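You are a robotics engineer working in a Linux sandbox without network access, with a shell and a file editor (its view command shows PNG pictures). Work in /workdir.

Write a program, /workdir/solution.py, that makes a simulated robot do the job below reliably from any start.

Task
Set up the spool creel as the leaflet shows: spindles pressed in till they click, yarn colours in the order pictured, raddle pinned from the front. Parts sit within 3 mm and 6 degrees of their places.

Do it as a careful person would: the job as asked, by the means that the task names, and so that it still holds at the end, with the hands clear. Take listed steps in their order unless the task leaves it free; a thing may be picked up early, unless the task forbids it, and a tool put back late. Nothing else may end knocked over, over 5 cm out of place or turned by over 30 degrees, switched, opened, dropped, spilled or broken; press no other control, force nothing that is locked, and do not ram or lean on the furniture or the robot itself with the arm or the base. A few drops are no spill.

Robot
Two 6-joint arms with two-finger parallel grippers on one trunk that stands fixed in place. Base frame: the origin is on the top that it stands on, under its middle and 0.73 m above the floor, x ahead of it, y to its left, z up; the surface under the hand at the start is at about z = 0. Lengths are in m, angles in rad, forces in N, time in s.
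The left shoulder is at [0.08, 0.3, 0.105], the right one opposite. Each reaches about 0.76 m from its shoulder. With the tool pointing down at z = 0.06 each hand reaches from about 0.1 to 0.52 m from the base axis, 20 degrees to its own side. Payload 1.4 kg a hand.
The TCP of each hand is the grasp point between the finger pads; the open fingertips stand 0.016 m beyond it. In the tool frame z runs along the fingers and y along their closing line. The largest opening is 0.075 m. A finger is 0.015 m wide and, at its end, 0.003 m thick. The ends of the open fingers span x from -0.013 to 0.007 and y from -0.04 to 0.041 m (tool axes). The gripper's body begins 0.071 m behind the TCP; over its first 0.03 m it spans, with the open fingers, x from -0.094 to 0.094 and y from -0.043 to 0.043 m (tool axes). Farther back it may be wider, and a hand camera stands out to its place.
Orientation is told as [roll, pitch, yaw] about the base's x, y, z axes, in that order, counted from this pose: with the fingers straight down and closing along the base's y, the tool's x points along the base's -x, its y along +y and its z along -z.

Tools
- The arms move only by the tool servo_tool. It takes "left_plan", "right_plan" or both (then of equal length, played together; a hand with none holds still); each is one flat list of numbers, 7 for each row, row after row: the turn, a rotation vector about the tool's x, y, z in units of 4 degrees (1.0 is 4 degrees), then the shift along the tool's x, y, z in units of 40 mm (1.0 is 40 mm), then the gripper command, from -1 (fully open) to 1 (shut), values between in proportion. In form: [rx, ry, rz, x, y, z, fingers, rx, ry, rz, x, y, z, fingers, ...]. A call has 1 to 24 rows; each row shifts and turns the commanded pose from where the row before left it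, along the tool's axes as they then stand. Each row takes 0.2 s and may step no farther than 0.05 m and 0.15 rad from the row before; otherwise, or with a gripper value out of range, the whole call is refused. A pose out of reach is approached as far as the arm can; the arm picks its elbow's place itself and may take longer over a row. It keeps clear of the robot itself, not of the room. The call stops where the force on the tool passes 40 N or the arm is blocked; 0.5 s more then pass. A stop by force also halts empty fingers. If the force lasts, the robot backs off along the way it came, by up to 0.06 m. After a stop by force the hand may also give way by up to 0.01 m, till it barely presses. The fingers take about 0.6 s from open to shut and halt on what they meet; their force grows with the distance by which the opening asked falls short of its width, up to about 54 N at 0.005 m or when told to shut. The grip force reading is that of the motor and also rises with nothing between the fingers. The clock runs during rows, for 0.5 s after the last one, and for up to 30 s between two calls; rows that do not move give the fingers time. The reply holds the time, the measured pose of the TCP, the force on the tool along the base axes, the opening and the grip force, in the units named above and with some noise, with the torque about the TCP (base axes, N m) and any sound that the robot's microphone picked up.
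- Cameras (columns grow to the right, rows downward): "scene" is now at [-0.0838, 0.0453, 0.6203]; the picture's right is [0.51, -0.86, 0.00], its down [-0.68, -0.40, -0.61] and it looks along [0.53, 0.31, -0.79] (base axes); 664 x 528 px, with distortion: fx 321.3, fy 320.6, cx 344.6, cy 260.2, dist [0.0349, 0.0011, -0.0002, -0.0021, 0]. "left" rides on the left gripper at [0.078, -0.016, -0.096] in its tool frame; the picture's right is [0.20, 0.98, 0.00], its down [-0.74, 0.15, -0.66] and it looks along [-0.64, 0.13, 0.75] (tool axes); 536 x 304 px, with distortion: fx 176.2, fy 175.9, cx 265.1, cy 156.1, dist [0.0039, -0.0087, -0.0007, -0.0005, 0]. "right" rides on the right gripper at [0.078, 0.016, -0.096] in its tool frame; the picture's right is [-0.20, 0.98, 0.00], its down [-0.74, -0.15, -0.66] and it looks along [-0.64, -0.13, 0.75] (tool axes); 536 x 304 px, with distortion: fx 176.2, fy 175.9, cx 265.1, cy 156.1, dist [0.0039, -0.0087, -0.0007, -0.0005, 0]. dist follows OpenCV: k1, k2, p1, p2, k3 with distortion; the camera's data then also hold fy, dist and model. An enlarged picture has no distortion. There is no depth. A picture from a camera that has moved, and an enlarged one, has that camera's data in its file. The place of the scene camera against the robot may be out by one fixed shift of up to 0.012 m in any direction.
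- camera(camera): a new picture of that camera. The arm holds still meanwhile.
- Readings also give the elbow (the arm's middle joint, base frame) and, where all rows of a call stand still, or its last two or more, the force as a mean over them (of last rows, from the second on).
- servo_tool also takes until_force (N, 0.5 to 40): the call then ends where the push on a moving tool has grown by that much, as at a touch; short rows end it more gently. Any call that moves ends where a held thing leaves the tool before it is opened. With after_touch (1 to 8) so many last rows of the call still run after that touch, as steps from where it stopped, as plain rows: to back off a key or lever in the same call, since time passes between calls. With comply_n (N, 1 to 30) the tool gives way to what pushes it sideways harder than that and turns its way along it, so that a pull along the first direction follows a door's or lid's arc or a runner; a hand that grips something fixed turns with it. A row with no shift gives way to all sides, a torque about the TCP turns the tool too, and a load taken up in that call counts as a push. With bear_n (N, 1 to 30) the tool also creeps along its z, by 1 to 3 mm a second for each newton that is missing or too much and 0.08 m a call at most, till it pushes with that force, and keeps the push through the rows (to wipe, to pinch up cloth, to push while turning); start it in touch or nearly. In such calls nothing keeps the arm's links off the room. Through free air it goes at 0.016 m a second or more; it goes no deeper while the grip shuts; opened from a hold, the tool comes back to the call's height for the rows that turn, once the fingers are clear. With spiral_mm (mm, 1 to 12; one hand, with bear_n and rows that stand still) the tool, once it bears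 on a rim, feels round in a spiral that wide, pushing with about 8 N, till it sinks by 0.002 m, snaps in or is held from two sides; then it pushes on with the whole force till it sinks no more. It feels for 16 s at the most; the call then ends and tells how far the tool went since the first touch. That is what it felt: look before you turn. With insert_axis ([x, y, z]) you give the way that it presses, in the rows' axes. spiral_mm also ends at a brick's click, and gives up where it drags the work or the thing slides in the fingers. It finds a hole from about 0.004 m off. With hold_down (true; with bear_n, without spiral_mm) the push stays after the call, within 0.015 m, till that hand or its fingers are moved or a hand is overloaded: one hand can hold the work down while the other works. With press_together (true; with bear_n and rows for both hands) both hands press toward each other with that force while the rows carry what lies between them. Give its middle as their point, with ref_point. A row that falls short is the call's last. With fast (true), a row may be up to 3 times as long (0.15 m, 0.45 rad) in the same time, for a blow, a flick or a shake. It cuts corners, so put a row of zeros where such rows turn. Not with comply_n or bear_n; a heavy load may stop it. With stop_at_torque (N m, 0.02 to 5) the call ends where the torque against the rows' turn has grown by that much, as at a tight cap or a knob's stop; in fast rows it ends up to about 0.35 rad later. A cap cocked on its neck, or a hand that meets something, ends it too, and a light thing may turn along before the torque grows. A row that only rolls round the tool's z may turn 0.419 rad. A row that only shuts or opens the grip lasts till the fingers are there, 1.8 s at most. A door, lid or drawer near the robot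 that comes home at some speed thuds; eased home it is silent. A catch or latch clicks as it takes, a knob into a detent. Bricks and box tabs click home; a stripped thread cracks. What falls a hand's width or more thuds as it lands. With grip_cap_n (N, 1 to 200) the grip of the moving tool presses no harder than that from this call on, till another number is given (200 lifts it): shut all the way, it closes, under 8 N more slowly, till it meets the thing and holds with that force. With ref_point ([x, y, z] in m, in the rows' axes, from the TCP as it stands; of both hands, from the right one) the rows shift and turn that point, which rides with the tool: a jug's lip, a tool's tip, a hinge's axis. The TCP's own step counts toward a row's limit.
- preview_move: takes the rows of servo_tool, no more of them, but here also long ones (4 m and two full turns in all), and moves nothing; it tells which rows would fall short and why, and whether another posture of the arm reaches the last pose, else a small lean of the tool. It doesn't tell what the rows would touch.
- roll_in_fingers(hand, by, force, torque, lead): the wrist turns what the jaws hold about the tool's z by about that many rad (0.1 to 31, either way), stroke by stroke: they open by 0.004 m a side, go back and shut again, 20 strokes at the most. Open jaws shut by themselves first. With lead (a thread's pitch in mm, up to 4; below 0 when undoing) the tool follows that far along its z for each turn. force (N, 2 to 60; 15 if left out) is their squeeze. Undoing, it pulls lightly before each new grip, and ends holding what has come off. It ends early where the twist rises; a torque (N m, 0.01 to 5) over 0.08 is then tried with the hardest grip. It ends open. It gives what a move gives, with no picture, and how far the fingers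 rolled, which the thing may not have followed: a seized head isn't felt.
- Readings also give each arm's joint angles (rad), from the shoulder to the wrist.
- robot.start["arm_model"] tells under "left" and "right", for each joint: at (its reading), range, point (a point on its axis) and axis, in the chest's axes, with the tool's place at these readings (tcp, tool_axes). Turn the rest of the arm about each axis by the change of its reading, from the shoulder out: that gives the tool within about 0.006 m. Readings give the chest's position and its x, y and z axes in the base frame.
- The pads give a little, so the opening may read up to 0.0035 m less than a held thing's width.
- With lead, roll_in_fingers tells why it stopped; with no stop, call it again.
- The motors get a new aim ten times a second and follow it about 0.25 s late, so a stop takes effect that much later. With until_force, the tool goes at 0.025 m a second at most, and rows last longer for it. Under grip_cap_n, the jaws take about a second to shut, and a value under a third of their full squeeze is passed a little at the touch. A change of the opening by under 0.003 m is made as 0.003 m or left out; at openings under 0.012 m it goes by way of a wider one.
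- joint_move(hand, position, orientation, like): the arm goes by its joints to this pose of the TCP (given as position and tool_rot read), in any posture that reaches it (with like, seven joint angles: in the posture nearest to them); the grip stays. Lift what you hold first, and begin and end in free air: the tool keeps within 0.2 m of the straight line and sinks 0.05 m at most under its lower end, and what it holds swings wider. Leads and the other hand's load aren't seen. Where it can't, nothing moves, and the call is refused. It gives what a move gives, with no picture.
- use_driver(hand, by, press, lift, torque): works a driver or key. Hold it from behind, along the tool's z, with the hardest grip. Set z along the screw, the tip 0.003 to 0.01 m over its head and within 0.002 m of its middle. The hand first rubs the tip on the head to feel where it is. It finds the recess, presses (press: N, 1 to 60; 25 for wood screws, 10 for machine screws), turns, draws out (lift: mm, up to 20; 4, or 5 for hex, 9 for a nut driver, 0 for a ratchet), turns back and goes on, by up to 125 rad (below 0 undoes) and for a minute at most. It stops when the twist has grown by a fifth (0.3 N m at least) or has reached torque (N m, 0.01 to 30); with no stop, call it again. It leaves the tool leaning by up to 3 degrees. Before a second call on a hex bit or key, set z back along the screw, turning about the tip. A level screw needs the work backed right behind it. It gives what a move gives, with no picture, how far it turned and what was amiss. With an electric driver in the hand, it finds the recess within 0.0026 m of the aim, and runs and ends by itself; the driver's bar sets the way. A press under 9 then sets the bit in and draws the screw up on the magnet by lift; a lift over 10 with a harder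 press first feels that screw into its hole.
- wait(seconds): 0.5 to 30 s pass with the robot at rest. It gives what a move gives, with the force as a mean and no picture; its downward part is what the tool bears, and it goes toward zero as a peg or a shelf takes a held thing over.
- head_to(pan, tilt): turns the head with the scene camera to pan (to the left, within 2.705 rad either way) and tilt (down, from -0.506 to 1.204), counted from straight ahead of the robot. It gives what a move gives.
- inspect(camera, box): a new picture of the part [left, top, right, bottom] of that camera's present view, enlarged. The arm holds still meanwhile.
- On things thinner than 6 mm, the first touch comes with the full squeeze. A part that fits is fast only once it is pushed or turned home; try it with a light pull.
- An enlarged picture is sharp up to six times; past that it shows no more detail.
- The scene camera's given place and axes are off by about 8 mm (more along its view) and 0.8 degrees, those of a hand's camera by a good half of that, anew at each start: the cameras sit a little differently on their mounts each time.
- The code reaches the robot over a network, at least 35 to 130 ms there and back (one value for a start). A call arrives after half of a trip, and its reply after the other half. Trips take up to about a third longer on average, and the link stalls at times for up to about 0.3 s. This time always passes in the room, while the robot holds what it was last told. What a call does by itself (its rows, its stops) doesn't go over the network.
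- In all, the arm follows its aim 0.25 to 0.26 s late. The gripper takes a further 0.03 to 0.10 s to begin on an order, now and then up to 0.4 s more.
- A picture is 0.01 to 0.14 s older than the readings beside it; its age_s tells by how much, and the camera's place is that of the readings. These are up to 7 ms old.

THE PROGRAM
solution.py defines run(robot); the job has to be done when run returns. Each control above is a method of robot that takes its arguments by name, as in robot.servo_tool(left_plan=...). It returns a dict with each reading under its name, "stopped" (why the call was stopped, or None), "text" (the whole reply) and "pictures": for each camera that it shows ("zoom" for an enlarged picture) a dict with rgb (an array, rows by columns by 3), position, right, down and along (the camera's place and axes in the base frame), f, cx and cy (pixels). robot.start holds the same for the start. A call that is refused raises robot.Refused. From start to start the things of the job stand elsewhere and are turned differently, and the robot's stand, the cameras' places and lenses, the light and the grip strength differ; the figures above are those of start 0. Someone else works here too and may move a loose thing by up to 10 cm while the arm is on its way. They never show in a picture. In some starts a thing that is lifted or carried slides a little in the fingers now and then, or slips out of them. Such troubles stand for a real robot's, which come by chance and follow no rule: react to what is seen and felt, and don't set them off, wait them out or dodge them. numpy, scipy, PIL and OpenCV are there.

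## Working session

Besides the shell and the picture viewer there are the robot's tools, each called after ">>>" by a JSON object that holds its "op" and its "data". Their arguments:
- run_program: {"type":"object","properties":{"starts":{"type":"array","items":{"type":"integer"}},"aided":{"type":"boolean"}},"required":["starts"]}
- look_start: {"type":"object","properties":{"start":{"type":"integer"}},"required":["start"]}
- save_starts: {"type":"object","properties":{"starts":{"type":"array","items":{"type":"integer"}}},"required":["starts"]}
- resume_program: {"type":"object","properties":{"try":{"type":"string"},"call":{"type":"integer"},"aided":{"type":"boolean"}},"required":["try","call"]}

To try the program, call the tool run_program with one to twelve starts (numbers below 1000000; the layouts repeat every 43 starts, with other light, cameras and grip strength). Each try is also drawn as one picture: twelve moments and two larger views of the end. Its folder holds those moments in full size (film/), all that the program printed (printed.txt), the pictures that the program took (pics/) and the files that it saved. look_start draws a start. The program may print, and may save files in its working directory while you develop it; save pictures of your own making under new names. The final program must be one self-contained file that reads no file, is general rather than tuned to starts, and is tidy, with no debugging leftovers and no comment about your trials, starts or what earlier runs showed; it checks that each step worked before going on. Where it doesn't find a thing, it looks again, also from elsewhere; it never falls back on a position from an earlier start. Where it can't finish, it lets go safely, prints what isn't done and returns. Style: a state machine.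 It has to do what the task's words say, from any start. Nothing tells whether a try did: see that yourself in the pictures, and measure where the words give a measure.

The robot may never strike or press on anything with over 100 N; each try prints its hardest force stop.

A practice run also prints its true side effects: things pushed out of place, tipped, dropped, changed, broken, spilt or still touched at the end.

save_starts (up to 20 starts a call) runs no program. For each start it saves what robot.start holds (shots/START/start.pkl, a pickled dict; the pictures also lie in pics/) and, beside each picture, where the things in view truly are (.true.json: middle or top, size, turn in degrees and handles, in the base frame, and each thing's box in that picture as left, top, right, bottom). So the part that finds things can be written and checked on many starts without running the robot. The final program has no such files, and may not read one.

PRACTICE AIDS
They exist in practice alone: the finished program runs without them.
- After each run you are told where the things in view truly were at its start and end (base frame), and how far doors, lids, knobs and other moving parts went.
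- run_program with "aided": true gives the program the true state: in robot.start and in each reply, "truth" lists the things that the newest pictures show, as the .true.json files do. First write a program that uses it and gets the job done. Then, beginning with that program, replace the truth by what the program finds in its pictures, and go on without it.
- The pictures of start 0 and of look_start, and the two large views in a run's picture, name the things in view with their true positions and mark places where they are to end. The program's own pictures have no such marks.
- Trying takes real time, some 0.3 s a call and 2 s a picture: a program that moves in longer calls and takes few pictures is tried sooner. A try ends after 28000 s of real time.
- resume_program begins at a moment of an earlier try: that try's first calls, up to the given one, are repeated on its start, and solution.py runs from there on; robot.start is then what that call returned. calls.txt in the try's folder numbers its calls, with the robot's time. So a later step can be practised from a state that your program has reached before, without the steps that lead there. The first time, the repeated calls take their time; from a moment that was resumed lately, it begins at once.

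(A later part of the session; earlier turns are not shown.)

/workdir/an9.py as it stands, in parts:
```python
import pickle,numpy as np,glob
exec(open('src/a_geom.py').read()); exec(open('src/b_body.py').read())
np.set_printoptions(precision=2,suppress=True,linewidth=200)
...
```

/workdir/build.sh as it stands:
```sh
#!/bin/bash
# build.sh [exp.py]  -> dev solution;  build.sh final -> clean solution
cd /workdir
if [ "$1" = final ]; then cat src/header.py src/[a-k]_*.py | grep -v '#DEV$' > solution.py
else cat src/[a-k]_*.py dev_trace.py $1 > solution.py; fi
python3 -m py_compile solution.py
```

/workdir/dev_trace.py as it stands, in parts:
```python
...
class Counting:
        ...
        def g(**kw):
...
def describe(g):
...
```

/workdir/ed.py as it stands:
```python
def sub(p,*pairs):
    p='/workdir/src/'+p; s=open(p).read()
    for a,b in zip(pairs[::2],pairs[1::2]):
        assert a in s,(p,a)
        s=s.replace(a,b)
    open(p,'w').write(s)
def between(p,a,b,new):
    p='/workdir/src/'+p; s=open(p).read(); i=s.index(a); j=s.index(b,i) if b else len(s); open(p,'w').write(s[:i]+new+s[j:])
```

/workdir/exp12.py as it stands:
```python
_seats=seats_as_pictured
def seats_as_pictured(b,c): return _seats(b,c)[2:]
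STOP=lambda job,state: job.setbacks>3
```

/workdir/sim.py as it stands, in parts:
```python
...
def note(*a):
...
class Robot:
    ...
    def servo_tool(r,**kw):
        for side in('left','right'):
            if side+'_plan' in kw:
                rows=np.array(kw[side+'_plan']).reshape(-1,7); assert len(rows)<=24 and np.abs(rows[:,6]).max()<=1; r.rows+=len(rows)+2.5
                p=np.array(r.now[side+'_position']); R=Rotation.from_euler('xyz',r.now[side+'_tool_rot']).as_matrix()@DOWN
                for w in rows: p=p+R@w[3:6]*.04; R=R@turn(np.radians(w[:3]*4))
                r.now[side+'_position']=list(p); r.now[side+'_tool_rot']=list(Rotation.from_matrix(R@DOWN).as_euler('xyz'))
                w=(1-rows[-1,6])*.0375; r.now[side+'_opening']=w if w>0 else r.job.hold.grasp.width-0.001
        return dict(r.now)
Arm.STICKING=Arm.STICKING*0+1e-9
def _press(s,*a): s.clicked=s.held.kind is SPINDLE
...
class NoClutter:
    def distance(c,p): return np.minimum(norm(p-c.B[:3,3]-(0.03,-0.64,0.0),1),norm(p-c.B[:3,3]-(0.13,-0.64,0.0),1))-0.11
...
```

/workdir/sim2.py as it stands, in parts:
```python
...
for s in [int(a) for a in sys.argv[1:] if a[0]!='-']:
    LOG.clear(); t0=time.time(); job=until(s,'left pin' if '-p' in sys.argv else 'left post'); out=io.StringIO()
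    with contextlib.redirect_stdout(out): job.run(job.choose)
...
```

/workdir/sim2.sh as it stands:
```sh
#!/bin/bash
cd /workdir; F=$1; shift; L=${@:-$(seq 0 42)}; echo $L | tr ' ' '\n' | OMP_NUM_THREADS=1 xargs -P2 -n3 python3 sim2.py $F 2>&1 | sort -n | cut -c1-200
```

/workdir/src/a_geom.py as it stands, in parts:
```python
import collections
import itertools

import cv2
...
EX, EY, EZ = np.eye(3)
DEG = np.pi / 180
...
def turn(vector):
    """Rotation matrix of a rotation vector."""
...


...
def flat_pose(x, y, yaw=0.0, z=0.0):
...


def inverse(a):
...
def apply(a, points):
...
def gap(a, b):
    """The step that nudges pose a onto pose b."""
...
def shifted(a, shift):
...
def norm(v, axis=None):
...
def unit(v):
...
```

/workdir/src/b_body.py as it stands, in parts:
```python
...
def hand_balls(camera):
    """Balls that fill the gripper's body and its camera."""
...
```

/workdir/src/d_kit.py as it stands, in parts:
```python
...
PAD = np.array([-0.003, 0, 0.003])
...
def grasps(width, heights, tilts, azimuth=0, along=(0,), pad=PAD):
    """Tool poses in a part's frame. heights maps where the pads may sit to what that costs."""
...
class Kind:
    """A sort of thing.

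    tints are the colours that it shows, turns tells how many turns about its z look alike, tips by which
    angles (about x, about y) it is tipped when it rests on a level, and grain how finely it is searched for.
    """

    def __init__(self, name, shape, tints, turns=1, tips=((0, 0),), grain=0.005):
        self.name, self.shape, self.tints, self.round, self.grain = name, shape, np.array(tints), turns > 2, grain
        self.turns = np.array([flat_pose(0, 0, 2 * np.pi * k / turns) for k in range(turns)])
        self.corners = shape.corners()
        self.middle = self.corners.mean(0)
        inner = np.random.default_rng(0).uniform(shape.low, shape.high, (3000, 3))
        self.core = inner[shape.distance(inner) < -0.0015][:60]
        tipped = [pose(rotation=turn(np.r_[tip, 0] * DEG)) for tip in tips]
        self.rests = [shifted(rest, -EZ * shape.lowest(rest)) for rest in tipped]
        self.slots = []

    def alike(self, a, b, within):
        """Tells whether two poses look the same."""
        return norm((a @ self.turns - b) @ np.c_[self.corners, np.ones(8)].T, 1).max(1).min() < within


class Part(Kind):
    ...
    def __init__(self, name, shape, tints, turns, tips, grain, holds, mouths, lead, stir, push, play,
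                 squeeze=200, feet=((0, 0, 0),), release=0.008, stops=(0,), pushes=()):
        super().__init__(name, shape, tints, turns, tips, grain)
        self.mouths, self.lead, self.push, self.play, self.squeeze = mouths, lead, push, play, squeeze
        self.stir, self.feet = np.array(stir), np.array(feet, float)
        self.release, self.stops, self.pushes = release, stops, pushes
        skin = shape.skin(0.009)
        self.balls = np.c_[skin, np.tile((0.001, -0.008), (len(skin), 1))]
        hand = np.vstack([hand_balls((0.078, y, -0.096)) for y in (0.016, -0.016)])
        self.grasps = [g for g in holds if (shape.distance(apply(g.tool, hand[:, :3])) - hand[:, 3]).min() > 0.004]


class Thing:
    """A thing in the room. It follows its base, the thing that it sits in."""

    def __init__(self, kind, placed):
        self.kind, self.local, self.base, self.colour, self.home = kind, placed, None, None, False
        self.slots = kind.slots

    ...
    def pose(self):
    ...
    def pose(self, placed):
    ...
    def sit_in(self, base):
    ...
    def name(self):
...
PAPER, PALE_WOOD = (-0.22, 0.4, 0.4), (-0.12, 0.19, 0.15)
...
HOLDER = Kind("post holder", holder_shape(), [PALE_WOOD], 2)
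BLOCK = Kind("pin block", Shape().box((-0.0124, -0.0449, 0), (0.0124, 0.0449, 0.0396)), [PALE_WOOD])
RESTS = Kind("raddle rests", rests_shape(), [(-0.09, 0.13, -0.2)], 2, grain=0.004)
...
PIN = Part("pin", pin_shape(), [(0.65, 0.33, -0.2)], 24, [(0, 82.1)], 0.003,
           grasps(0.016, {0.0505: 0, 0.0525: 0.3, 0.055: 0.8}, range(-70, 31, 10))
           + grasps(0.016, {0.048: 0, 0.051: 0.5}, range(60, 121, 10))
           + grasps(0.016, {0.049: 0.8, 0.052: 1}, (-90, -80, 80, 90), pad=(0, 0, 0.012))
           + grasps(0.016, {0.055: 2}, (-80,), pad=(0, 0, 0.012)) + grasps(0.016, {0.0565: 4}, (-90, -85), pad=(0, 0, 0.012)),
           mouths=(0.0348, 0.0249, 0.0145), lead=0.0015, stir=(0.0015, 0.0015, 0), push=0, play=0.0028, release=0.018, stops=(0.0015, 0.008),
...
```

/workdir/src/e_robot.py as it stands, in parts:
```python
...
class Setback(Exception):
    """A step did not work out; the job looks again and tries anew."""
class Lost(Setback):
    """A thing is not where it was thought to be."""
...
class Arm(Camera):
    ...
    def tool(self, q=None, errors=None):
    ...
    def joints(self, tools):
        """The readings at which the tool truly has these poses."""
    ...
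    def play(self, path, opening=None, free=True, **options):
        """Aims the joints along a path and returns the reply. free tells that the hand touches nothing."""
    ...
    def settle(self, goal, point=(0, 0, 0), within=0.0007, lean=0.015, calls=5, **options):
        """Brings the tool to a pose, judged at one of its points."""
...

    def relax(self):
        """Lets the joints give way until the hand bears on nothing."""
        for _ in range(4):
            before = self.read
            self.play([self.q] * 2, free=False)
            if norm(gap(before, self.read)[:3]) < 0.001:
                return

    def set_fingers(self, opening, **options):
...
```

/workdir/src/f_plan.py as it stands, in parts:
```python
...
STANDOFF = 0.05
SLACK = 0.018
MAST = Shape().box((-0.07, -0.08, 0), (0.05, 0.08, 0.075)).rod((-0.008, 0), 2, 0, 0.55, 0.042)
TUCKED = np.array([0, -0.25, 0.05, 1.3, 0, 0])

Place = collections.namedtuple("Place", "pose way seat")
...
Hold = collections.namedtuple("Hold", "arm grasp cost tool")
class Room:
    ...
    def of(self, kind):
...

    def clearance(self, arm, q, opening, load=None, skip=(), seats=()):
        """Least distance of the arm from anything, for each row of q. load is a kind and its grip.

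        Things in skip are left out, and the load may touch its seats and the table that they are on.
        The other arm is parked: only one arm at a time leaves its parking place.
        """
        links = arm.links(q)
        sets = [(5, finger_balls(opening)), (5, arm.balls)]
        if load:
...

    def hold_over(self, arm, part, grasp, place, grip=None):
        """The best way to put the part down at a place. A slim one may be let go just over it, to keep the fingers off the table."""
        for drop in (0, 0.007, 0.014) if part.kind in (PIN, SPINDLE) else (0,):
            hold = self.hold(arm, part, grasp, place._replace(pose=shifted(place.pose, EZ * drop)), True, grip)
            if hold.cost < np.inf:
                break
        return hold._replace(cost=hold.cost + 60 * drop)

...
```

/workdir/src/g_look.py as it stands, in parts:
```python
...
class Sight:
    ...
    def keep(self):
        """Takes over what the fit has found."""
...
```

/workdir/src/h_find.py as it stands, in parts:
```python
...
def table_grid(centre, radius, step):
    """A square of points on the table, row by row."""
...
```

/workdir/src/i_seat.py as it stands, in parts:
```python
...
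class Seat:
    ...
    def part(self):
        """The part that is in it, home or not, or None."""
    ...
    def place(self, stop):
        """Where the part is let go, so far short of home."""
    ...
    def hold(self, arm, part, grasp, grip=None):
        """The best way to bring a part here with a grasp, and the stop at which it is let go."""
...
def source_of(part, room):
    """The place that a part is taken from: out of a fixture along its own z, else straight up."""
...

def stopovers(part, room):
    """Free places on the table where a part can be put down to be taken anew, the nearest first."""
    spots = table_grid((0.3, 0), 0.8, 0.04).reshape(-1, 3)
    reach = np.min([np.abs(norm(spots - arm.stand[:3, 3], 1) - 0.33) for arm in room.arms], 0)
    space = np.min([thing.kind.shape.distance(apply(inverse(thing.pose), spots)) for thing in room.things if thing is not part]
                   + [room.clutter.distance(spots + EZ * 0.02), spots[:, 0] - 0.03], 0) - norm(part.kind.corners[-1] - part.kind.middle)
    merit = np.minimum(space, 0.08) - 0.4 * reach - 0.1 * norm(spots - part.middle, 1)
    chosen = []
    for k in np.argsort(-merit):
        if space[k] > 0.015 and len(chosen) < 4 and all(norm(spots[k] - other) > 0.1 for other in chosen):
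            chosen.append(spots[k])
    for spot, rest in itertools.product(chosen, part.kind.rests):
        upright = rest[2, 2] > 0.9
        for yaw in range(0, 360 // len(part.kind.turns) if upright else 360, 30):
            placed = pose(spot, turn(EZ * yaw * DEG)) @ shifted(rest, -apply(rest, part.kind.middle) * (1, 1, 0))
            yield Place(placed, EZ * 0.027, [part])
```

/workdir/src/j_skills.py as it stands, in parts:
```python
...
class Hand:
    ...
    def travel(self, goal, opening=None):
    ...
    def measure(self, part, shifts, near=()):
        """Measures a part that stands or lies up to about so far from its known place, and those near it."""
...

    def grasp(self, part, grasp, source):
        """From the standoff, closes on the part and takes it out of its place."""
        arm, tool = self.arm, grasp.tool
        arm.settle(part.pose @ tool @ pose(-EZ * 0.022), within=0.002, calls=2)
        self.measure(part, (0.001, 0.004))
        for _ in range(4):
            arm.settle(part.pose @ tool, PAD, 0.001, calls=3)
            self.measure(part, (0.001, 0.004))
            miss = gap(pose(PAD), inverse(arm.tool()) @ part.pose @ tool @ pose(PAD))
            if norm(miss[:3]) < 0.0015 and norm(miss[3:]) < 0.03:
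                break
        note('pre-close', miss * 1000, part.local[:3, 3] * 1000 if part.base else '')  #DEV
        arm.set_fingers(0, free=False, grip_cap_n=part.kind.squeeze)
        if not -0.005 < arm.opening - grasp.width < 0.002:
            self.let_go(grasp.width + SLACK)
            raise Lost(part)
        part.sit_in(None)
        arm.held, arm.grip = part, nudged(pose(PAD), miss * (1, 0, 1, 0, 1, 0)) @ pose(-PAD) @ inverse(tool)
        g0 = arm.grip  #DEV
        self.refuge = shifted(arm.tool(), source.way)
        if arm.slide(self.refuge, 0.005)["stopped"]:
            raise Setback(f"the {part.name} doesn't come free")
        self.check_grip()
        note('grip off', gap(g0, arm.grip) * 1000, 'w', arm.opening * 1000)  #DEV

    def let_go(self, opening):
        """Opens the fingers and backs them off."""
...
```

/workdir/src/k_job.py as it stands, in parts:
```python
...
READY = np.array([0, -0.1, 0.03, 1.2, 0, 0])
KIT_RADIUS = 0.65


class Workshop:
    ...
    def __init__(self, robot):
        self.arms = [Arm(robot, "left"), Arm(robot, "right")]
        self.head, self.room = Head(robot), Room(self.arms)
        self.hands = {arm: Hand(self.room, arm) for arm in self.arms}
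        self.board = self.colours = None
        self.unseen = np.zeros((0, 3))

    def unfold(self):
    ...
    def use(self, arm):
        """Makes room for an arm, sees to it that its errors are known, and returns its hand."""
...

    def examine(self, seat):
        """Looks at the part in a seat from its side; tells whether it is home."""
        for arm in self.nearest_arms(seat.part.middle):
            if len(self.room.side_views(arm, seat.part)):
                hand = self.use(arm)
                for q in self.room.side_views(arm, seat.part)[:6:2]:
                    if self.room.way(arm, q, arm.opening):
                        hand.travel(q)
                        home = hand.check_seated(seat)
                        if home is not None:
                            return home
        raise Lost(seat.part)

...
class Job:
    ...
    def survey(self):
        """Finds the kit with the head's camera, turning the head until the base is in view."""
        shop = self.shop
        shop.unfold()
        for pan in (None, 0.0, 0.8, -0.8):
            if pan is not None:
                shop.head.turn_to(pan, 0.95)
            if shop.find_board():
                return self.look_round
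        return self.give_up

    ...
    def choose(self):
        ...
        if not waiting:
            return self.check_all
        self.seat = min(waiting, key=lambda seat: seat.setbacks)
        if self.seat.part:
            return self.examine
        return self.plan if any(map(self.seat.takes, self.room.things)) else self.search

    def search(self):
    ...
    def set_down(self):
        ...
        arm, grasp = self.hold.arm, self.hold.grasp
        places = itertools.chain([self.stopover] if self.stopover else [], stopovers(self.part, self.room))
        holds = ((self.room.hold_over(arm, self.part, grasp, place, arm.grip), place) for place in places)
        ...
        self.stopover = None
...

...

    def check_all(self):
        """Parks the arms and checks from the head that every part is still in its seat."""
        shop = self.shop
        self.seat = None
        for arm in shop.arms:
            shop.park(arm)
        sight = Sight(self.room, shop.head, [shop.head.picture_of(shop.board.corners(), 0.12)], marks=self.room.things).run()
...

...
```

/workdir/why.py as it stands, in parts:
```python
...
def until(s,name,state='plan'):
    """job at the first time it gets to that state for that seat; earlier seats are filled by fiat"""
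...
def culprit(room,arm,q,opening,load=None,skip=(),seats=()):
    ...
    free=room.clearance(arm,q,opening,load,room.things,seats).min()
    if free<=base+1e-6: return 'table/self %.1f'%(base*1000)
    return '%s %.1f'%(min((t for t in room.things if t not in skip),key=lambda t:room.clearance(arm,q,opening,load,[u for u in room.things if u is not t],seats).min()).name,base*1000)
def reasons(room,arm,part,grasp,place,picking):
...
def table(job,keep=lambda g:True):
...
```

```bash
cd /workdir && cat > /tmp/w1.py <<'EOF'
import sys
sys.argv=['x']
exec(open('/workdir/why.py').read())
# for each pin and each seat: feasible (arm,tilt,h) at source / seat
def d(g): 
    return '%s@%.0f'%(describe(g).split()[1],1000*apply(g.tool,(0,0,.012) if abs(apply(g.tool,PAD)[0])>.002 else PAD)[2])+'s'*int(abs(apply(g.tool,PAD)[0])>.002)
for s in (3,13,6,15,35,5):
    job=until(s,'left pin'); room=job.room; print('==',s)
    for p in room.of(PIN):
        print(' src',(p.middle*1000).round(),' '.join('%s%s/%.0f'%(a.name[0],d(g),c) for a in room.arms for g in PIN.grasps for c in [room.hold(a,p,g,source_of(p,room),True).cost] if c<np.inf)[:330])
    for seat in job.steps[-1]:
        print(' dst',(seat.pose()[:3,3]*1000).round(),' '.join('%s%s/%.0f'%(a.name[0],d(g),c) for a in room.arms for g in PIN.grasps for c in [seat.hold(a,p,g)[0].cost] if c<np.inf and (abs(int(describe(g).split()[1]))>40))[:400])
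EOF
python3 /tmp/w1.py
```

```text
== 3
 src [ 246. -193.   27.] l-60@52/5 l-60@55/5 l90@48/4 l100@48/4 l90@51/4 l100@51/3 l110@51/6 l80@49s/5 l90@49s/2 l80@52s/3 l90@52s/2 r-50@50/3 r-60@52/3 r-50@52/4 r-70@55/3 r-60@55/2 r-50@55/4 r90@52s/3 r-80@55s/3 r-85@56s/5
 src [ 246. -247.   27.] 
 dst [266. 295.  81.] r100@48/4 r100@51/3 r-80@55s/10
 dst [266.  25.  81.] l-70@50/9 l-60@50/9 l-70@52/8 l-60@52/9 l-70@55/5 l-60@55/9 l70@48/5 l80@48/4 l90@48/3 l70@51/3 l80@51/3 l90@51/3 l-80@49s/9 l80@49s/2 l90@49s/2 l-80@52s/7 l80@52s/2 l90@52s/2 l-80@55s/4 l-90@56s/8 l-85@56s/7 r-70@50/8 r-70@52/7 r-70@55/3 r70@48/5 r80@48/4 r90@48/3 r100@48/8 r70@51/3 r80@51/2 r90@51/2 r100@51/4 r-90@49s/10 r-80@49s/7 r80@49s/2 r90@49s/2 r-90@52s/8 r-80@52s/4 r80@52s/2 r90@52s/2 r-
== 13
 src [ 246. -393.   27.] 
 src [ 246. -447.   27.] r-50@50/3 r-40@50/3 r-60@52/3 r-50@52/2 r-40@52/3 r-70@55/3 r-60@55/2 r-50@55/2 r-40@55/3 r80@48/4 r90@48/4 r70@51/3 r80@51/3 r90@51/3 r80@49s/2 r80@52s/2 r-80@55s/3 r-85@56s/5
 dst [266.  95.  81.] l-70@50/7 l-60@50/4 l-50@50/3 l-70@52/5 l-60@52/3 l-50@52/2 l-70@55/3 l-60@55/2 l-50@55/2 l60@48/7 l70@48/5 l80@48/4 l60@51/3 l70@51/3 l80@51/3 l-90@49s/10 l-80@49s/7 l80@49s/2 l-90@52s/8 l-80@52s/4 l80@52s/2 l-80@55s/2 l-90@56s/4 l-85@56s/3 r-70@50/8 r-60@50/4 r-50@50/3 r-70@52/7 r-60@52/3 r-50@52/2 r-70@55/4 r-60@55/2 r-50@55/2 r70@48/5 r80@48/4 r90@48/3 r100@48/5 r80@51/2 r90@51/2 r100@51/3 r80
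 dst [ 266. -175.   81.] l-70@50/8 l-60@50/4 l-50@50/3 l-70@52/7 l-60@52/3 l-50@52/2 l-70@55/4 l-60@55/2 l-50@55/2 l70@48/5 l80@48/4 l90@48/3 l100@48/4 l80@51/2 l90@51/2 l100@51/3 l80@49s/2 l90@49s/2 l-80@52s/9 l80@52s/2 l90@52s/2 l-80@55s/8 r-70@50/7 r-60@50/4 r-50@50/3 r-70@52/7 r-60@52/3 r-50@52/2 r-70@55/3 r-60@55/2 r-50@55/2 r60@48/8 r70@48/6 r60@51/4 r70@51/3 r80@51/8 r-90@49s/10 r-80@49s/8 r-90@52s/8 r-80@52s/5 r-8
== 6
 src [ 196. -143.   27.] l-70@55/3 l90@48/4 l100@48/5 l90@51/5 l100@51/3 l110@51/5 l90@49s/4 l-80@55s/4 l-85@56s/6 r-60@52/3 r-70@55/3 r-60@55/2 r90@48/3 r100@48/5 r90@51/3 r100@51/3 r80@49s/3 r90@49s/2 r80@52s/3 r90@52s/2 r-80@55s/4 r-85@56s/5
 src [ 196. -197.   27.] 
 dst [216. 345.  81.] 
 dst [216.  75.  81.] l-70@50/8 l-60@50/4 l-50@50/3 l-70@52/7 l-60@52/3 l-50@52/2 l-70@55/4 l-60@55/2 l-50@55/2 l60@48/9 l70@48/5 l80@48/4 l90@48/3 l100@48/5 l60@51/4 l70@51/3 l80@51/2 l90@51/2 l100@51/3 l80@49s/2 l90@49s/2 l-80@52s/9 l80@52s/2 l90@52s/2 l-80@55s/7 l-90@56s/8 r-70@50/8 r-70@52/7 r-70@55/4 r90@48/3 r100@48/4 r110@48/8 r90@51/3 r100@51/3 r110@51/5 r-80@49s/9 r90@49s/4 r-90@52s/10 r-80@52s/8 r90@52s/6 r-8
== 15
 src [ 246. -243.   27.] l110@51/6
 src [ 246. -297.   27.] 
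 dst [266. 245.  81.] l-70@50/7 l-60@50/4 l-70@52/7 l-60@52/3 l-70@55/4 l-60@55/3 l-80@49s/8 l-80@52s/7 l-80@55s/4 l-90@56s/8 l-85@56s/7 r-70@50/9 r-60@50/4 r-50@50/3 r-70@52/8 r-60@52/3 r-50@52/2 r-70@55/5 r-60@55/2 r-50@55/2 r80@48/4 r90@48/3 r100@48/4 r110@48/9 r80@51/2 r90@51/2 r100@51/3 r110@51/6 r80@49s/2 r90@49s/2 r80@52s/2 r90@52s/2 r-80@55s/10
 dst [266. -25.  81.] l-70@50/8 l-70@52/9 l70@48/5 l80@48/4 l90@48/3 l70@51/3 l80@51/2 l90@51/2 l-80@49s/9 l80@49s/2 l90@49s/2 l-80@52s/8 l80@52s/2 l90@52s/2 l-80@55s/4 l-90@56s/8 l-85@56s/7 r-70@50/7 r-60@50/4 r-70@52/5 r-60@52/3 r-70@55/3 r-60@55/3 r70@48/5 r80@48/4 r90@48/3 r70@51/3 r80@51/3 r90@51/3 r-90@49s/10 r-80@49s/7 r80@49s/2 r90@49s/2 r-90@52s/8 r-80@52s/4 r80@52s/2 r90@52s/2 r-80@55s/2 r-90@56s/4 r-85@56s/3
== 35
 src [ 246. -293.   27.] l110@51/5
 src [ 246. -347.   27.] 
 dst [266. 195.  81.] l-70@50/8 l-60@50/5 l-50@50/3 l-70@52/7 l-60@52/3 l-50@52/2 l-70@55/3 l-60@55/2 l-50@55/2 l-90@49s/10 l-80@49s/8 l-90@52s/8 l-80@52s/5 l-80@55s/3 l-90@56s/4 l-85@56s/3 r-70@50/8 r-60@50/4 r-50@50/3 r-70@52/7 r-60@52/3 r-50@52/2 r-70@55/4 r-60@55/2 r-50@55/2 r70@48/5 r80@48/4 r90@48/3 r100@48/4 r80@51/2 r90@51/2 r100@51/3 r110@51/10 r80@49s/2 r90@49s/2 r-80@52s/9 r80@52s/2 r90@52s/2 r-80@55s/8
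 dst [266. -75.  81.] l-70@50/8 l-60@50/4 l-50@50/3 l-70@52/7 l-60@52/3 l-50@52/2 l-70@55/3 l-60@55/2 l-50@55/2 l70@48/5 l80@48/4 l90@48/3 l100@48/8 l80@51/2 l90@51/2 l100@51/4 l-80@49s/9 l80@49s/2 l90@49s/2 l-80@52s/8 l80@52s/2 l90@52s/2 l-80@55s/5 r-70@50/7 r-60@50/4 r-50@50/3 r-70@52/5 r-60@52/3 r-50@52/2 r-70@55/3 r-60@55/2 r-50@55/2 r60@48/7 r70@48/5 r80@48/4 r60@51/3 r70@51/3 r80@51/3 r90@51/8 r-90@49s/10 r-80@49
== 5
 src [ 146. -143.   27.] l110@51/5 l-80@55s/5 l-85@56s/5 r-60@52/4 r-70@55/3 r-60@55/3 r90@48/3 r100@48/4 r90@51/2 r100@51/3 r110@51/5 r80@49s/3 r90@49s/2 r80@52s/3 r90@52s/2 r-80@55s/4 r-85@56s/5
 src [ 146. -197.   27.] 
 dst [166. 345.  81.] 
 dst [166.  75.  81.] l-70@50/9 l-60@50/4 l-70@52/8 l-60@52/3 l-70@55/5 l-60@55/3 l80@48/4 l90@48/3 l100@48/4 l80@51/4 l90@51/3 l100@51/3 l80@49s/2 l90@49s/2 l-80@52s/9 l80@52s/3 l90@52s/2 l-80@55s/8 r-80@49s/9 r-80@52s/8 r-80@55s/5 r-90@56s/9 r-85@56s/8
```

```bash
cd /workdir && cat > /tmp/w2.py <<'EOF'
import sys
sys.argv=['x']
exec(open('/workdir/why.py').read())
def src(s,name,pick=lambda p:True,keep=lambda g:True):
    job=until(s,name); room=job.room
    for p in filter(pick,filter(job.seat.takes,room.things)):
        print('==',s,p.name,(p.middle*1000).round(),'z',p.pose[:3,2].round(2))
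        for a in room.arms:
            R=[(describe(g).replace('tilt ','').replace(' at ',''),reasons(room,a,p,g,source_of(p,room),True)) for g in p.kind.grasps if keep(g)]
            print(' ',a.name[0],'; '.join('%s %s'%(d.replace('  ',' ').replace('.',''),r.replace('table/self','T').replace('laden ','L')) for d,r in R if r!='far' and r[0]!='j' and float(r.split()[-1])>-12)[:900])
src(28,'raddle',keep=lambda g:abs(g.tool[1,3])>.1)
for s in (2,15,36,17,39,5): src(s,'right post' if s!=5 else 'left post')
EOF
python3 /tmp/w2.py
```

```text
== 28 raddle [420. 361.  24.] z [0. 0. 1.]
  l -30 w10[ 0 113 20] base -3.6; -30 w10[ 0 138 20] Lspindle rack -3.1; -15 w10[ 0 113 20] base 1.6; -15 w10[ 0 138 20] base 1.2; -0 w10[ 0 113 20] base 2.8; -0 w10[  0 -113  20] Lcream spool -10.4; -0 w10[ 0 138 20] base 2.4; -0 w10[  0 -138  20] Lblue spool -9.6; 15 w10[ 0 113 20] yellow spool -8.8; 15 w10[ 0 138 20] base 2.7; 15 w10[  0 -138  20] Lyellow spool -8.9; 30 w10[ 0 113 20] Lblue spool -8.0; 30 w10[  0 -113  20] yellow spool -3.8; 30 w10[ 0 138 20] yellow spool -7.7; 30 w10[  0 -138  20] yellow spool 1.3
  r 
== 2 post [331.  10.  15.] z [0.91 0.42 0.  ]
  l 75 w24[ 0 0 48] base -8.2; 90 w24[-5 0 51] spindle rack -6.9
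  r 90 w24[-5 0 51] spindle rack -6.9
== 15 post [318. -83.  12.] z [1.   0.07 0.  ]
  l 
  r 75 w30[ 0 0 55] base -10.6; 90 w30[-0 -6 58] base -7.9; 90 w30[-0 -6 75] base -9.1
== 36 post [141.  39.  12.] z [-0.81 -0.59  0.  ]
  l 
  r 
== 17 post [ 29. -87.  43.] z [0. 0. 1.]
  l 
  r 
== 39 post [ 387. -107.   43.] z [0. 0. 1.]
  l -45 w24[ 0 0 48] Lspindle rack -0.4; -30 w24[ 0 0 48] Lspindle rack 24.9; 30 w24[ 0 0 48] LT 30.0; 45 w24[ 0 0 48] Lspindle rack 27.5; 60 w24[ 0 0 48] Lspindle rack -10.1; 30 w30[ 0 0 55] LT 30.0; 45 w30[ 0 0 55] Lpin block 12.6; 30 w30[ 0 0 75] LT 30.0; 45 w30[ 0 0 75] LT 30.0; 60 w30[ 0 0 75] Lpin block -5.0; -50 w24[ 6 0 49] Lspindle rack -7.7; 60 w24[-3 0 53] Lspindle rack -5.0; 60 w30[-0 -4 78] Lpin block -2.4
  r -0 w24[ 0 0 48] LT 30.0; 15 w24[ 0 0 48] LT 24.5; 30 w24[ 0 0 48] LT 4.0; 45 w24[ 0 0 48] LT 4.0; 60 w24[ 0 0 48] LT 4.0; -60 w30[ 0 0 55] pin block -10.6; -45 w30[ 0 0 55] pin block 11.1; -30 w30[ 0 0 55] LT 30.0; -15 w30[ 0 0 55] LT 30.0; -0 w30[ 0 0 55] LT 30.0; 15 w30[ 0 0 55] LT 30.0; 30 w30[ 0 0 55] LT 30.0; 45 w30[ 0 0 55] Lpin block 13.3; -60 w30[ 0 0 75] pin block 3.5; -45 w30[ 0 0 75] Lpin block 24.4; -30 w30[ 0 0 75] LT 30.0; -15 w30[ 0 0 75] LT 30.0; -0 w30[ 0 0 75] LT 30.0; 15 w30[ 0 0 75] LT 30.0; 30 w30[ 0 0 75] LT 30.0; 45 w30[ 0 0 75] LT 30.0; 60 w30[ 0 0 75] Lpin block -4.4; 60 w24[-3 0 53] LT 4.0; 70 w24[-4 0 53] LT -11.9; -50 w30[ 0 7 57] pin block 0.4; -60 w30[ 0 7 72] pin block -1.4; -50 w30[ 0 7 74] Lpin block 12.9; 60 w30[-0 -4 78] Lpin block -1.8
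== 5 post [ 13. 162.  43.] z [0. 0. 1.]
  l -30 w24[ 0 0 48] T -6.0; -15 w24[ 0 0 48] T -5.8; -0 w24[ 0 0 48] T -5.7; 15 w24[ 0 0 48] T -5.8
  r -45 w24[ 0 0 48] T -5.1; -30 w24[ 0 0 48] T -6.0; -15 w24[ 0 0 48] T -5.8; 30 w24[ 0 0 48] LT -10.1
== 5 post [ 320. -264.   43.] z [0. 0. 1.]
  l 45 w24[ 0 0 48] Lspindle rack 29.4; 60 w24[ 0 0 48] Lspindle rack -4.1; 60 w24[-3 0 53] Lspindle rack -0.3
  r -60 w24[ 0 0 48] LT -6.6; -45 w24[ 0 0 48] LT 4.0; -30 w24[ 0 0 48] Lspindle rack 24.9; -15 w24[ 0 0 48] LT 30.0; -0 w24[ 0 0 48] LT 30.0; 15 w24[ 0 0 48] LT 30.0; 30 w24[ 0 0 48] LT 4.0; -0 w30[ 0 0 55] LT 30.0; 15 w30[ 0 0 55] LT 30.0; 30 w30[ 0 0 55] LT 30.0; 45 w30[ 0 0 55] T 8.8; 60 w30[ 0 0 55] pin block 11.0; -0 w30[ 0 0 75] LT 30.0; 15 w30[ 0 0 75] LT 30.0; 30 w30[ 0 0 75] LT 30.0; 45 w30[ 0 0 75] T 12.6; 60 w30[ 0 0 75] T 4.3; -60 w24[ 6 0 48] LT -6.7; -50 w24[ 6 0 49] LT 4.0; 60 w30[-0 -4 61] T 6.8; 60 w30[-0 -4 78] T 0.8; 70 w30[-0 -5 77] pin block 10.4
```

```bash
cd /workdir && cat > /tmp/w3.py <<'EOF'
import sys
sys.argv=['x']
exec(open('/workdir/why.py').read())
for s in (6,):
    job=until(s,'left pin'); room=job.room; b=job.shop.board; P=b.pose; p=room.of(PIN)[0]
    print([(a.name[0],describe(g),r) for a in room.arms for g in PIN.grasps for r in [reasons(room,a,p,g,job.seat.place(0.008),False)] if r!='far' and r[0]!='j' and float(r.split()[-1])>-9])
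    for dx in (-50,-10,0,20,40,50):
        row=[]
        for dy in (-100,-50,-30,0,30,60,100):
            b.pose=shifted(P,np.array([dx,dy,0])/1000)
            c,a,g=min(((job.seat.hold(a,p,g)[0].cost+g.cost,a,g) for a in room.arms for g in PIN.grasps),key=lambda e:e[0])
            row.append('%12s'%('%s%s/%.1f'%(a.name[0],describe(g).split()[1],c) if c<99 else '-'))
        print('%4d'%dx,*row)
EOF
python3 /tmp/w3.py | cut -c1-900
```

```text
[('r', 'tilt -90 w16 at [ 9.  0. 49.]', 'laden raddle -8.7'), ('r', 'tilt -90 w16 at [ 9.  0. 54.]', 'laden raddle -8.7')]
 -50            -            -            -            -            -            -      l90/2.7
 -10    r-80/11.7            -            -            -            -     l-80/6.1      l80/2.9
   0      r90/3.0            -            -            -            -     l-80/6.0     l-50/2.8
  20      r90/2.5    r-80/11.8            -            -     l-70/5.4     l-60/3.7     l-50/2.6
  40      r90/2.5    r-80/11.8            -     l-80/7.2     l-70/5.1     l-50/2.9     l-50/2.5
  50      r90/2.6     r100/3.7            -     l-70/5.2     l-60/3.9     l-50/2.7     l-50/2.5
```

```bash
cd /workdir && cat > /tmp/e2.py <<'EOF'
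from ed import *
sub('a_geom.py','import collections\n','import collections\nimport functools\n')
sub('d_kit.py',
'''    angles (about x, about y) it is tipped when it rests on a level, and grain how finely it is searched for.
    """

    def __init__(self, name, shape, tints, turns=1, tips=((0, 0),), grain=0.005):
''','''    angles (about x, about y) it is tipped when it rests on a level, and grain how finely it is searched for.
    It is held by one of the grasps in holds, with the force squeeze.
    """

    def __init__(self, name, shape, tints, turns=1, tips=((0, 0),), grain=0.005, holds=(), squeeze=200):
''',
'''        self.slots = []

''','''        hand = np.vstack([hand_balls((0.078, y, -0.096)) for y in (0.016, -0.016)])
        self.grasps = [g for g in holds if (shape.distance(apply(g.tool, hand[:, :3])) - hand[:, 3]).min() > 0.004]
        self.squeeze, self.slots = squeeze, []

    @functools.cached_property
    def balls(self):
        skin = self.shape.skin(0.009)
        return np.c_[skin, np.tile((0.001, -0.008), (len(skin), 1))]

''',
'''        super().__init__(name, shape, tints, turns, tips, grain)
        self.mouths, self.lead, self.push, self.play, self.squeeze = mouths, lead, push, play, squeeze
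''','''        super().__init__(name, shape, tints, turns, tips, grain, holds, squeeze)
        self.mouths, self.lead, self.push, self.play = mouths, lead, push, play
''',
'''        skin = shape.skin(0.009)
        self.balls = np.c_[skin, np.tile((0.001, -0.008), (len(skin), 1))]
        hand = np.vstack([hand_balls((0.078, y, -0.096)) for y in (0.016, -0.016)])
        self.grasps = [g for g in holds if (shape.distance(apply(g.tool, hand[:, :3])) - hand[:, 3]).min() > 0.004]


''','''

''',
'(0.0124, 0.0449, 0.0396)), [PALE_WOOD])','''(0.0124, 0.0449, 0.0396)), [PALE_WOOD],
             holds=grasps(0.025, {0.041: 0}, (-15, 0, 15), 90) + grasps(0.025, {0.041: 0}, (-15, 0, 15), 270))''',
''' + grasps(0.016, {0.0565: 4}, (-90, -85), pad=(0, 0, 0.012)),''',',')
sub('e_robot.py','''    def relax(self):''','''    def haul(self, shift):
        """Shifts the tool against a drag, in short steps that each make up for how far the joints have given."""
        start = self.tool()
        for _ in range(30):
            done = (self.tool() - start)[:3, 3] @ unit(shift)
            if done > norm(shift) - 0.002 or norm(self.force) > 30:
                break
            wanted = self.joints(shifted(start, unit(shift) * min(done + 0.005, norm(shift))))
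            self.play([self.aim + wanted - self.q] * 2, free=False)
        self.relax()

    def relax(self):''')
between('j_skills.py','    def grasp(self, part, grasp, source):','        part.sit_in(None)','''    def close_on(self, part, tool, width):
        """From the standoff, closes the fingers on a part; returns how far it lay from where they were to have it."""
        arm = self.arm
        arm.settle(part.pose @ tool @ pose(-EZ * 0.022), within=0.002, calls=2)
        self.measure(part, (0.001, 0.004))
        for _ in range(4):
            arm.settle(part.pose @ tool, PAD, 0.001, calls=3)
            self.measure(part, (0.001, 0.004))
            miss = gap(pose(PAD), inverse(arm.tool()) @ part.pose @ tool @ pose(PAD))
            if norm(miss[:3]) < 0.0015 and norm(miss[3:]) < 0.03:
                break
        note('pre-close', miss * 1000, part.local[:3, 3] * 1000 if part.base else '')  #DEV
        arm.set_fingers(0, free=False, grip_cap_n=part.kind.squeeze)
        if not -0.005 < arm.opening - width < 0.002:
            self.let_go(width + SLACK)
            raise Lost(part)
        return miss

    def drag(self, handle, hold, shift):
        """Slides a fixture over the table by a handle, which is the fixture itself or a part in it."""
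        arm, fixture, width = self.arm, handle.base or handle, hold.grasp.width
        tool = inverse(handle.pose) @ hold.tool
        self.travel(arm.joints(hold.tool @ pose(-EZ * STANDOFF)), width + SLACK)
        self.measure(handle, (0.003, 0.01))
        self.close_on(handle, tool, width)
        before, self.refuge = arm.tool(), None
        try:
            arm.haul(shift)
        finally:
            fixture.pose = shifted(fixture.pose, (arm.tool() - before)[:3, 3] * (1, 1, 0))
            self.let_go(width + SLACK)
        self.measure(fixture, (0.003, 0.01))

    def grasp(self, part, grasp, source):
        """From the standoff, takes the part out of its place."""
        arm, tool = self.arm, grasp.tool
        miss = self.close_on(part, tool, grasp.width)
''')
between('i_seat.py','def stopovers(part, room):',None,'''def stopovers(part, room):
    """Free places on the table where a part can be put down to be taken anew, the best first."""
    kind, grid, found = part.kind, table_grid((0.3, 0), 0.8, 0.01), []
    points = grid.reshape(-1, 3) + EZ * 0.01
    free = np.min([thing.kind.shape.distance(apply(inverse(thing.pose), points)) for thing in room.things if thing is not part]
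                  + [norm(points - arm.stand[:3, 3], 1) - 0.08 for arm in room.arms]
                  + [room.clutter.distance(points), MAST.distance(points) - 0.03, points[:, 0] - 0.03], 0).reshape(grid.shape[:2])
    spots = grid[::3, ::3].reshape(-1, 3)
    handy = -0.4 * np.min([np.abs(norm(spots - arm.stand[:3, 3], 1) - 0.33) for arm in room.arms], 0) - 0.1 * norm(spots - part.middle, 1)
    for rest in kind.rests:
        for yaw in range(0, 360 // len(kind.turns) if rest[2, 2] > 0.9 else 360, 30):
            placed = flat_pose(0, 0, yaw * DEG) @ shifted(rest, -apply(rest, kind.middle) * (1, 1, 0))
            outline = np.unique(np.round(apply(placed, kind.balls[:, :3])[:, :2] / 0.01).astype(int), axis=0)
            space = np.min([np.roll(free, -cell, (0, 1))[::3, ::3].ravel() for cell in outline], 0)
            merit = np.where(space > 0.03, np.minimum(space, 0.09) + handy, -np.inf)
            for _ in range(4):
                k = merit.argmax()
                found.append((merit[k], Place(shifted(placed, spots[k]), EZ * 0.027, [part])))
                merit[norm(spots - spots[k], 1) < 0.15] = -np.inf
    return [place for merit, place in sorted(found, key=lambda entry: -entry[0]) if merit > -np.inf]
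''')
sub('f_plan.py','''    def clearance(self, arm''','''    def space_round(self, fixture):
        """Least distance of a fixture from the other things on the table."""
        points = apply(fixture.pose, fixture.kind.balls[:, :3])
        others = [thing for thing in self.things if fixture not in (thing, thing.base)]
        return min([thing.kind.shape.distance(apply(inverse(thing.pose), points)).min() for thing in others]
                   + [self.clutter.distance(points).min()])

    def clearance(self, arm''',
'''    def hold_over(self''','''    def least_cost(self, kind, hold_by):
        """What the best grasp of a kind costs, where hold_by(arm, grasp) gives the hold."""
        return min(20, *(grasp.cost + hold_by(arm, grasp).cost for arm in self.arms for grasp in kind.grasps))

    def hold_over(self''')
sub('k_job.py',
'KIT_RADIUS = 0.65\n','KIT_RADIUS = 0.65\nSHIFT = 0.04\n',
'        self.unseen = np.zeros((0, 3))\n','        self.unseen, self.moved = np.zeros((0, 3)), set()\n',
'''    def examine(self, seat):
        """Looks at''','''    def make_room(self, handle, need):
        """Slides a fixture a little by a handle, once at most, if that lowers the cost need(); tells whether it did."""
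        room, fixture = self.room, handle.base or handle
        start, now, options = fixture.pose, need(), []
        if fixture in self.moved or now < 5:
            return False

        def holds():
            place = Place(handle.pose, 0 * EZ, room.things)
            return [Hold(arm, grasp, cost + 0.4 * arm.is_parked + 30 * abs(grasp.tool[1, 3]), tool) for arm in self.arms for grasp in handle.kind.grasps
                    for tool, cost in zip(*room.holds(arm, handle, grasp, place, None, grasp.width + SLACK))]

        before = holds()
        for angle in range(0, 360, 30):
            shift = turn(EZ * angle * DEG) @ EX * SHIFT
            fixture.pose = shifted(start, shift)
            if room.space_round(fixture) > 0.006 and (gain := now - need()) > 2:
                hold, after = min(zip(before, holds()), key=lambda pair: pair[0].cost + pair[1].cost)
                options.append((0.1 * (hold.cost + after.cost) - gain, hold, shift))
        fixture.pose = start
        cost, hold, shift = min(options, key=lambda option: option[0], default=(0, None, None))
        if cost >= 0:
            return False
        note('CHOOSE', 'shift ' + fixture.name, hold.arm.name, describe(hold.grasp), 'cost %.1f' % hold.cost, 'via%.0f,%.0f:%.1f>%.1f' % (*shift[:2] * 1000, now, now + cost))  #DEV
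        try:
            self.use(hold.arm).drag(handle, hold, shift)
        finally:
            self.moved |= {fixture} if norm((fixture.pose - start)[:3, 3]) > SHIFT / 5 else set()
        return True

    def examine(self, seat):
        """Looks at''',
'''        return self.plan if any(map(self.seat.takes, self.room.things)) else self.search
''','''        if not any(map(self.seat.takes, self.room.things)):
            return self.search
        return self.make_room if self.seat.kind is PIN else self.plan

    def make_room(self):
        """Slides the base or the pin block aside where a pin's seat or a pin is too near an arm's foot for the hand."""
        room, pins = self.room, list(filter(self.seat.takes, self.room.things))

        def placing():
            return max(room.least_cost(PIN, lambda arm, grasp: seat.hold(arm, pins[0], grasp)[0]) for seat in self.steps[-1] if not seat.part)

        def taking():
            return max(room.least_cost(PIN, lambda arm, grasp: room.hold(arm, pin, grasp, source_of(pin, room), True)) for pin in pins)

        raddle = self.seat.under[1]
        if self.shop.make_room(raddle.part, placing):
            raddle.part.home = False
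            return self.choose
        for block in room.of(BLOCK):
            self.shop.make_room(block, taking)
        return self.plan
''',
"places = itertools.chain([self.stopover] if self.stopover else [], stopovers(self.part, self.room))",
"places = ([self.stopover] if self.stopover else []) + stopovers(self.part, self.room)")
EOF
PYTHONPATH=. python3 /tmp/e2.py; ./build.sh; grep -n "r.job.hold" sim.py | cut -c1-200; sed -i 's/else r.job.hold.grasp.width-0.001/else WIDTH[0]-0.001/; s/^Arm.STICKING=/WIDTH=[0]; _co=Hand.close_on\ndef close_on(h,p,t,w): WIDTH[0]=w; return _co(h,p,t,w)\nHand.close_on=close_on\nArm.STICKING=/' sim.py;  time ./sim2.sh -p 0 1 2 3 8 6 9 13 15 35 40 5
```

```text
21:                w=(1-rows[-1,6])*.0375; r.now[side+'_opening']=w if w>0 else r.job.hold.grasp.width-0.001
0 9s OK 
1 10s OK Lpin:l-70/7.8 Rpin:r100/7.4
2 10s OK Lpin:l-70/8.7
3 28s OK shift pin block:r15/2.1via40,0:20.0>3.3 Lpin:r-80/15.3
5 97s FAIL !(plan: NG left pin)x2 Rpin:r-80/10.7 !(carry: there is no clear way)
6 45s OK shift base:r30/1.6via35,20:20.0>5.4 shift pin block:l15/1.5via40,0:20.0>3.7 Lpin:l-70/8.4
8 10s OK 
9 9s OK Rpin:r-60/6.2
13 18s OK shift pin block:r15/2.0via-0,-40:20.0>3.5 Rpin:r-60/6.1
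15 34s OK shift pin block:r-0/2.1via40,0:20.0>3.7 Lpin:l90/12.9via Lpin:r90/6.7
35 54s FAIL !(plan: NG left pin)x2 Rpin:l110/13.7via shift pin block:r15/2.1via40,0:20.0>3.7
40 37s OK shift base:l-0/1.6via35,-20:5.3>2.9 Lpin:l100/11.1via Rpin:r100/7.1
real	4m31.613s
user	5m59.420s
sys	0m0.549s
```

```bash
cd /workdir && cat > /tmp/e3.py <<'EOF'
from ed import *
sub('d_kit.py','(-90, -80, 80, 90), pad=(0, 0, 0.012))','(-90, -80, -70, 70, 80, 90, 100, 110), pad=(0, 0, 0.012))')
sub('f_plan.py','''        return min(20, *(grasp.cost + hold_by(arm, grasp).cost for arm in self.arms for grasp in kind.grasps))
''','''        least = 20
        for grasp, arm in itertools.product(sorted(kind.grasps, key=lambda grasp: grasp.cost), self.arms):
            if least > max(EASY, grasp.cost + 1):
                least = min(least, grasp.cost + hold_by(arm, grasp).cost)
        return least

    def hold_to_slide(self, handle, shift):
        """The best hold on a handle for sliding a fixture, which is the handle itself or what it sits in."""
        fixture, ways = handle.base or handle, [(arm, grasp) for arm in self.arms for grasp in handle.kind.grasps if not grasp.cost]
        start, found = fixture.pose, []
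        for share in (0, 0.5, 1):
            fixture.pose = shifted(start, share * shift)
            place, free = Place(handle.pose, 0 * EZ, self.things), not share or self.space_round(fixture) > 0.006
            found.append([Hold(arm, grasp, cost if free else np.inf, tool) for arm, grasp in ways
                          for tool, cost in zip(*self.holds(arm, handle, grasp, place, None, grasp.width + SLACK))])
        fixture.pose = start
        holds = [along[0]._replace(cost=max(hold.cost for hold in along)) for along in zip(*found)]
        return min(holds, key=lambda hold: hold.cost + 0.4 * hold.arm.is_parked + 30 * abs(hold.grasp.tool[1, 3]))
''','SLACK = 0.018\n','SLACK = 0.018\nEASY = 3.8\n')
between('k_job.py','    def make_room(self, handle, need):','    def examine(self, seat):','''    def make_room(self, handle, need, bearable):
        """Slides a fixture aside by a handle if the cost need() isn't bearable where it is; tells whether it did."""
        room, fixture = self.room, handle.base or handle
        start, now, options = fixture.pose, need(), []
        for distance in (0.04, 0.07, 0.1):
            if now < bearable or any(cost < EASY + 1 for cost, _ in options):
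                break
            for shift in (turn(EZ * angle * DEG) @ EX * distance for angle in range(0, 360, 30)):
                fixture.pose = shifted(start, shift)
                if room.space_round(fixture) > 0.006:
                    options.append((need() + 15 * distance, shift))
        fixture.pose = start
        for cost, shift in sorted(options, key=lambda option: option[0]):
            if cost < now - 1 and (hold := room.hold_to_slide(handle, shift)).cost < np.inf:
                note('CHOOSE', 'shift ' + fixture.name, hold.arm.name, describe(hold.grasp), 'cost %.1f' % hold.cost, 'via%.0f,%.0f:%.1f>%.1f' % (*shift[:2] * 1000, now, cost))  #DEV
                self.moved.setdefault(handle, start)
                self.use(hold.arm).drag(handle, hold, shift)
                return True
        return False

    def put_back(self, handle):
        """Slides a fixture that has been moved aside back to where it stood."""
        shift = (self.moved[handle] - (handle.base or handle).pose)[:3, 3]
        if norm(shift) < 0.01:
            del self.moved[handle]
            return
        hold = min((self.room.hold_to_slide(handle, share * shift) for share in (1, 0.8)), key=lambda hold: hold.cost == np.inf)
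        if hold.cost == np.inf:
            raise Setback(f"the {(handle.base or handle).name} can't be put back")
        note('CHOOSE', 'back ' + handle.name, hold.arm.name, describe(hold.grasp), 'cost %.1f' % hold.cost, 'via')  #DEV
        self.use(hold.arm).drag(handle, hold, shift)

''')
sub('k_job.py','SHIFT = 0.04\n','','np.zeros((0, 3)), set()','np.zeros((0, 3)), {}',
'''        hold = min((self.room.hold_to_slide(handle, share * shift) for share in (1, 0.8)), key=lambda hold: hold.cost == np.inf)
''','''        hold = self.room.hold_to_slide(handle, shift)
''',
'''        raddle = self.seat.under[1]
        if self.shop.make_room(raddle.part, placing):
            raddle.part.home = False
            return self.choose
        for block in room.of(BLOCK):
            self.shop.make_room(block, taking)
''','''        raddle, bearable = self.seat.under[1].part, max(7.5 - self.seat.setbacks, EASY + 1)
        if self.shop.make_room(raddle, placing, bearable):
            raddle.home = False
            return self.choose
        for block in room.of(BLOCK):
            self.shop.make_room(block, taking, bearable - 1)
''',
'''            return self.check_all
        self.seat =''','''            self.seat = None
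            return self.tidy if self.shop.moved else self.check_all
        self.seat =''',
'''    def check_all(self):''','''    def tidy(self):
        """Puts back what has been slid aside."""
        self.shop.put_back(next(reversed(self.shop.moved)))
        return self.choose

    def check_all(self):''',
'''        shop = self.shop
        self.seat = None
''','''        shop = self.shop
''')
EOF
PYTHONPATH=. python3 /tmp/e3.py; ./build.sh;  time ./sim2.sh -p 3 6 15 35 40 5
```

```text
3 28s OK shift pin block:r15/1.6via35,-20:6.6>3.8 Lpin:l90/11.3via Lpin:r100/6.3 back pin block:r-15/0.8via
5 75s OK shift base:r45/1.2via0,100:20.0>5.2 shift pin block:r-0/1.5via61,35:20.0>5.0 Rpin:r-80/10.1 back pin block:l15/1.1via back raddle:r45/1.2via
6 42s OK shift base:l-0/1.5via35,61:20.0>4.8 shift pin block:r15/1.5via35,-20:20.0>4.0 Rpin:r-80/8.4 back pin block:r-0/0.7via back raddle:l-0/1.5via
15 14s OK Lpin:l-70/8.2 Rpin:l110/13.9via
35 14s OK Lpin:r-70/8.8 Rpin:l110/11.8via
40 8s OK Lpin:l100/6.2 Rpin:r100/7.2
real	1m37.966s
user	3m0.250s
sys	0m0.366s
```

```bash
cd /workdir && sed -i 's/make_room(block, taking, bearable - 1)/make_room(block, taking, max(bearable - 2, EASY + 1))/' src/k_job.py && ./build.sh exp12.py
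```

```text
(no output)
```

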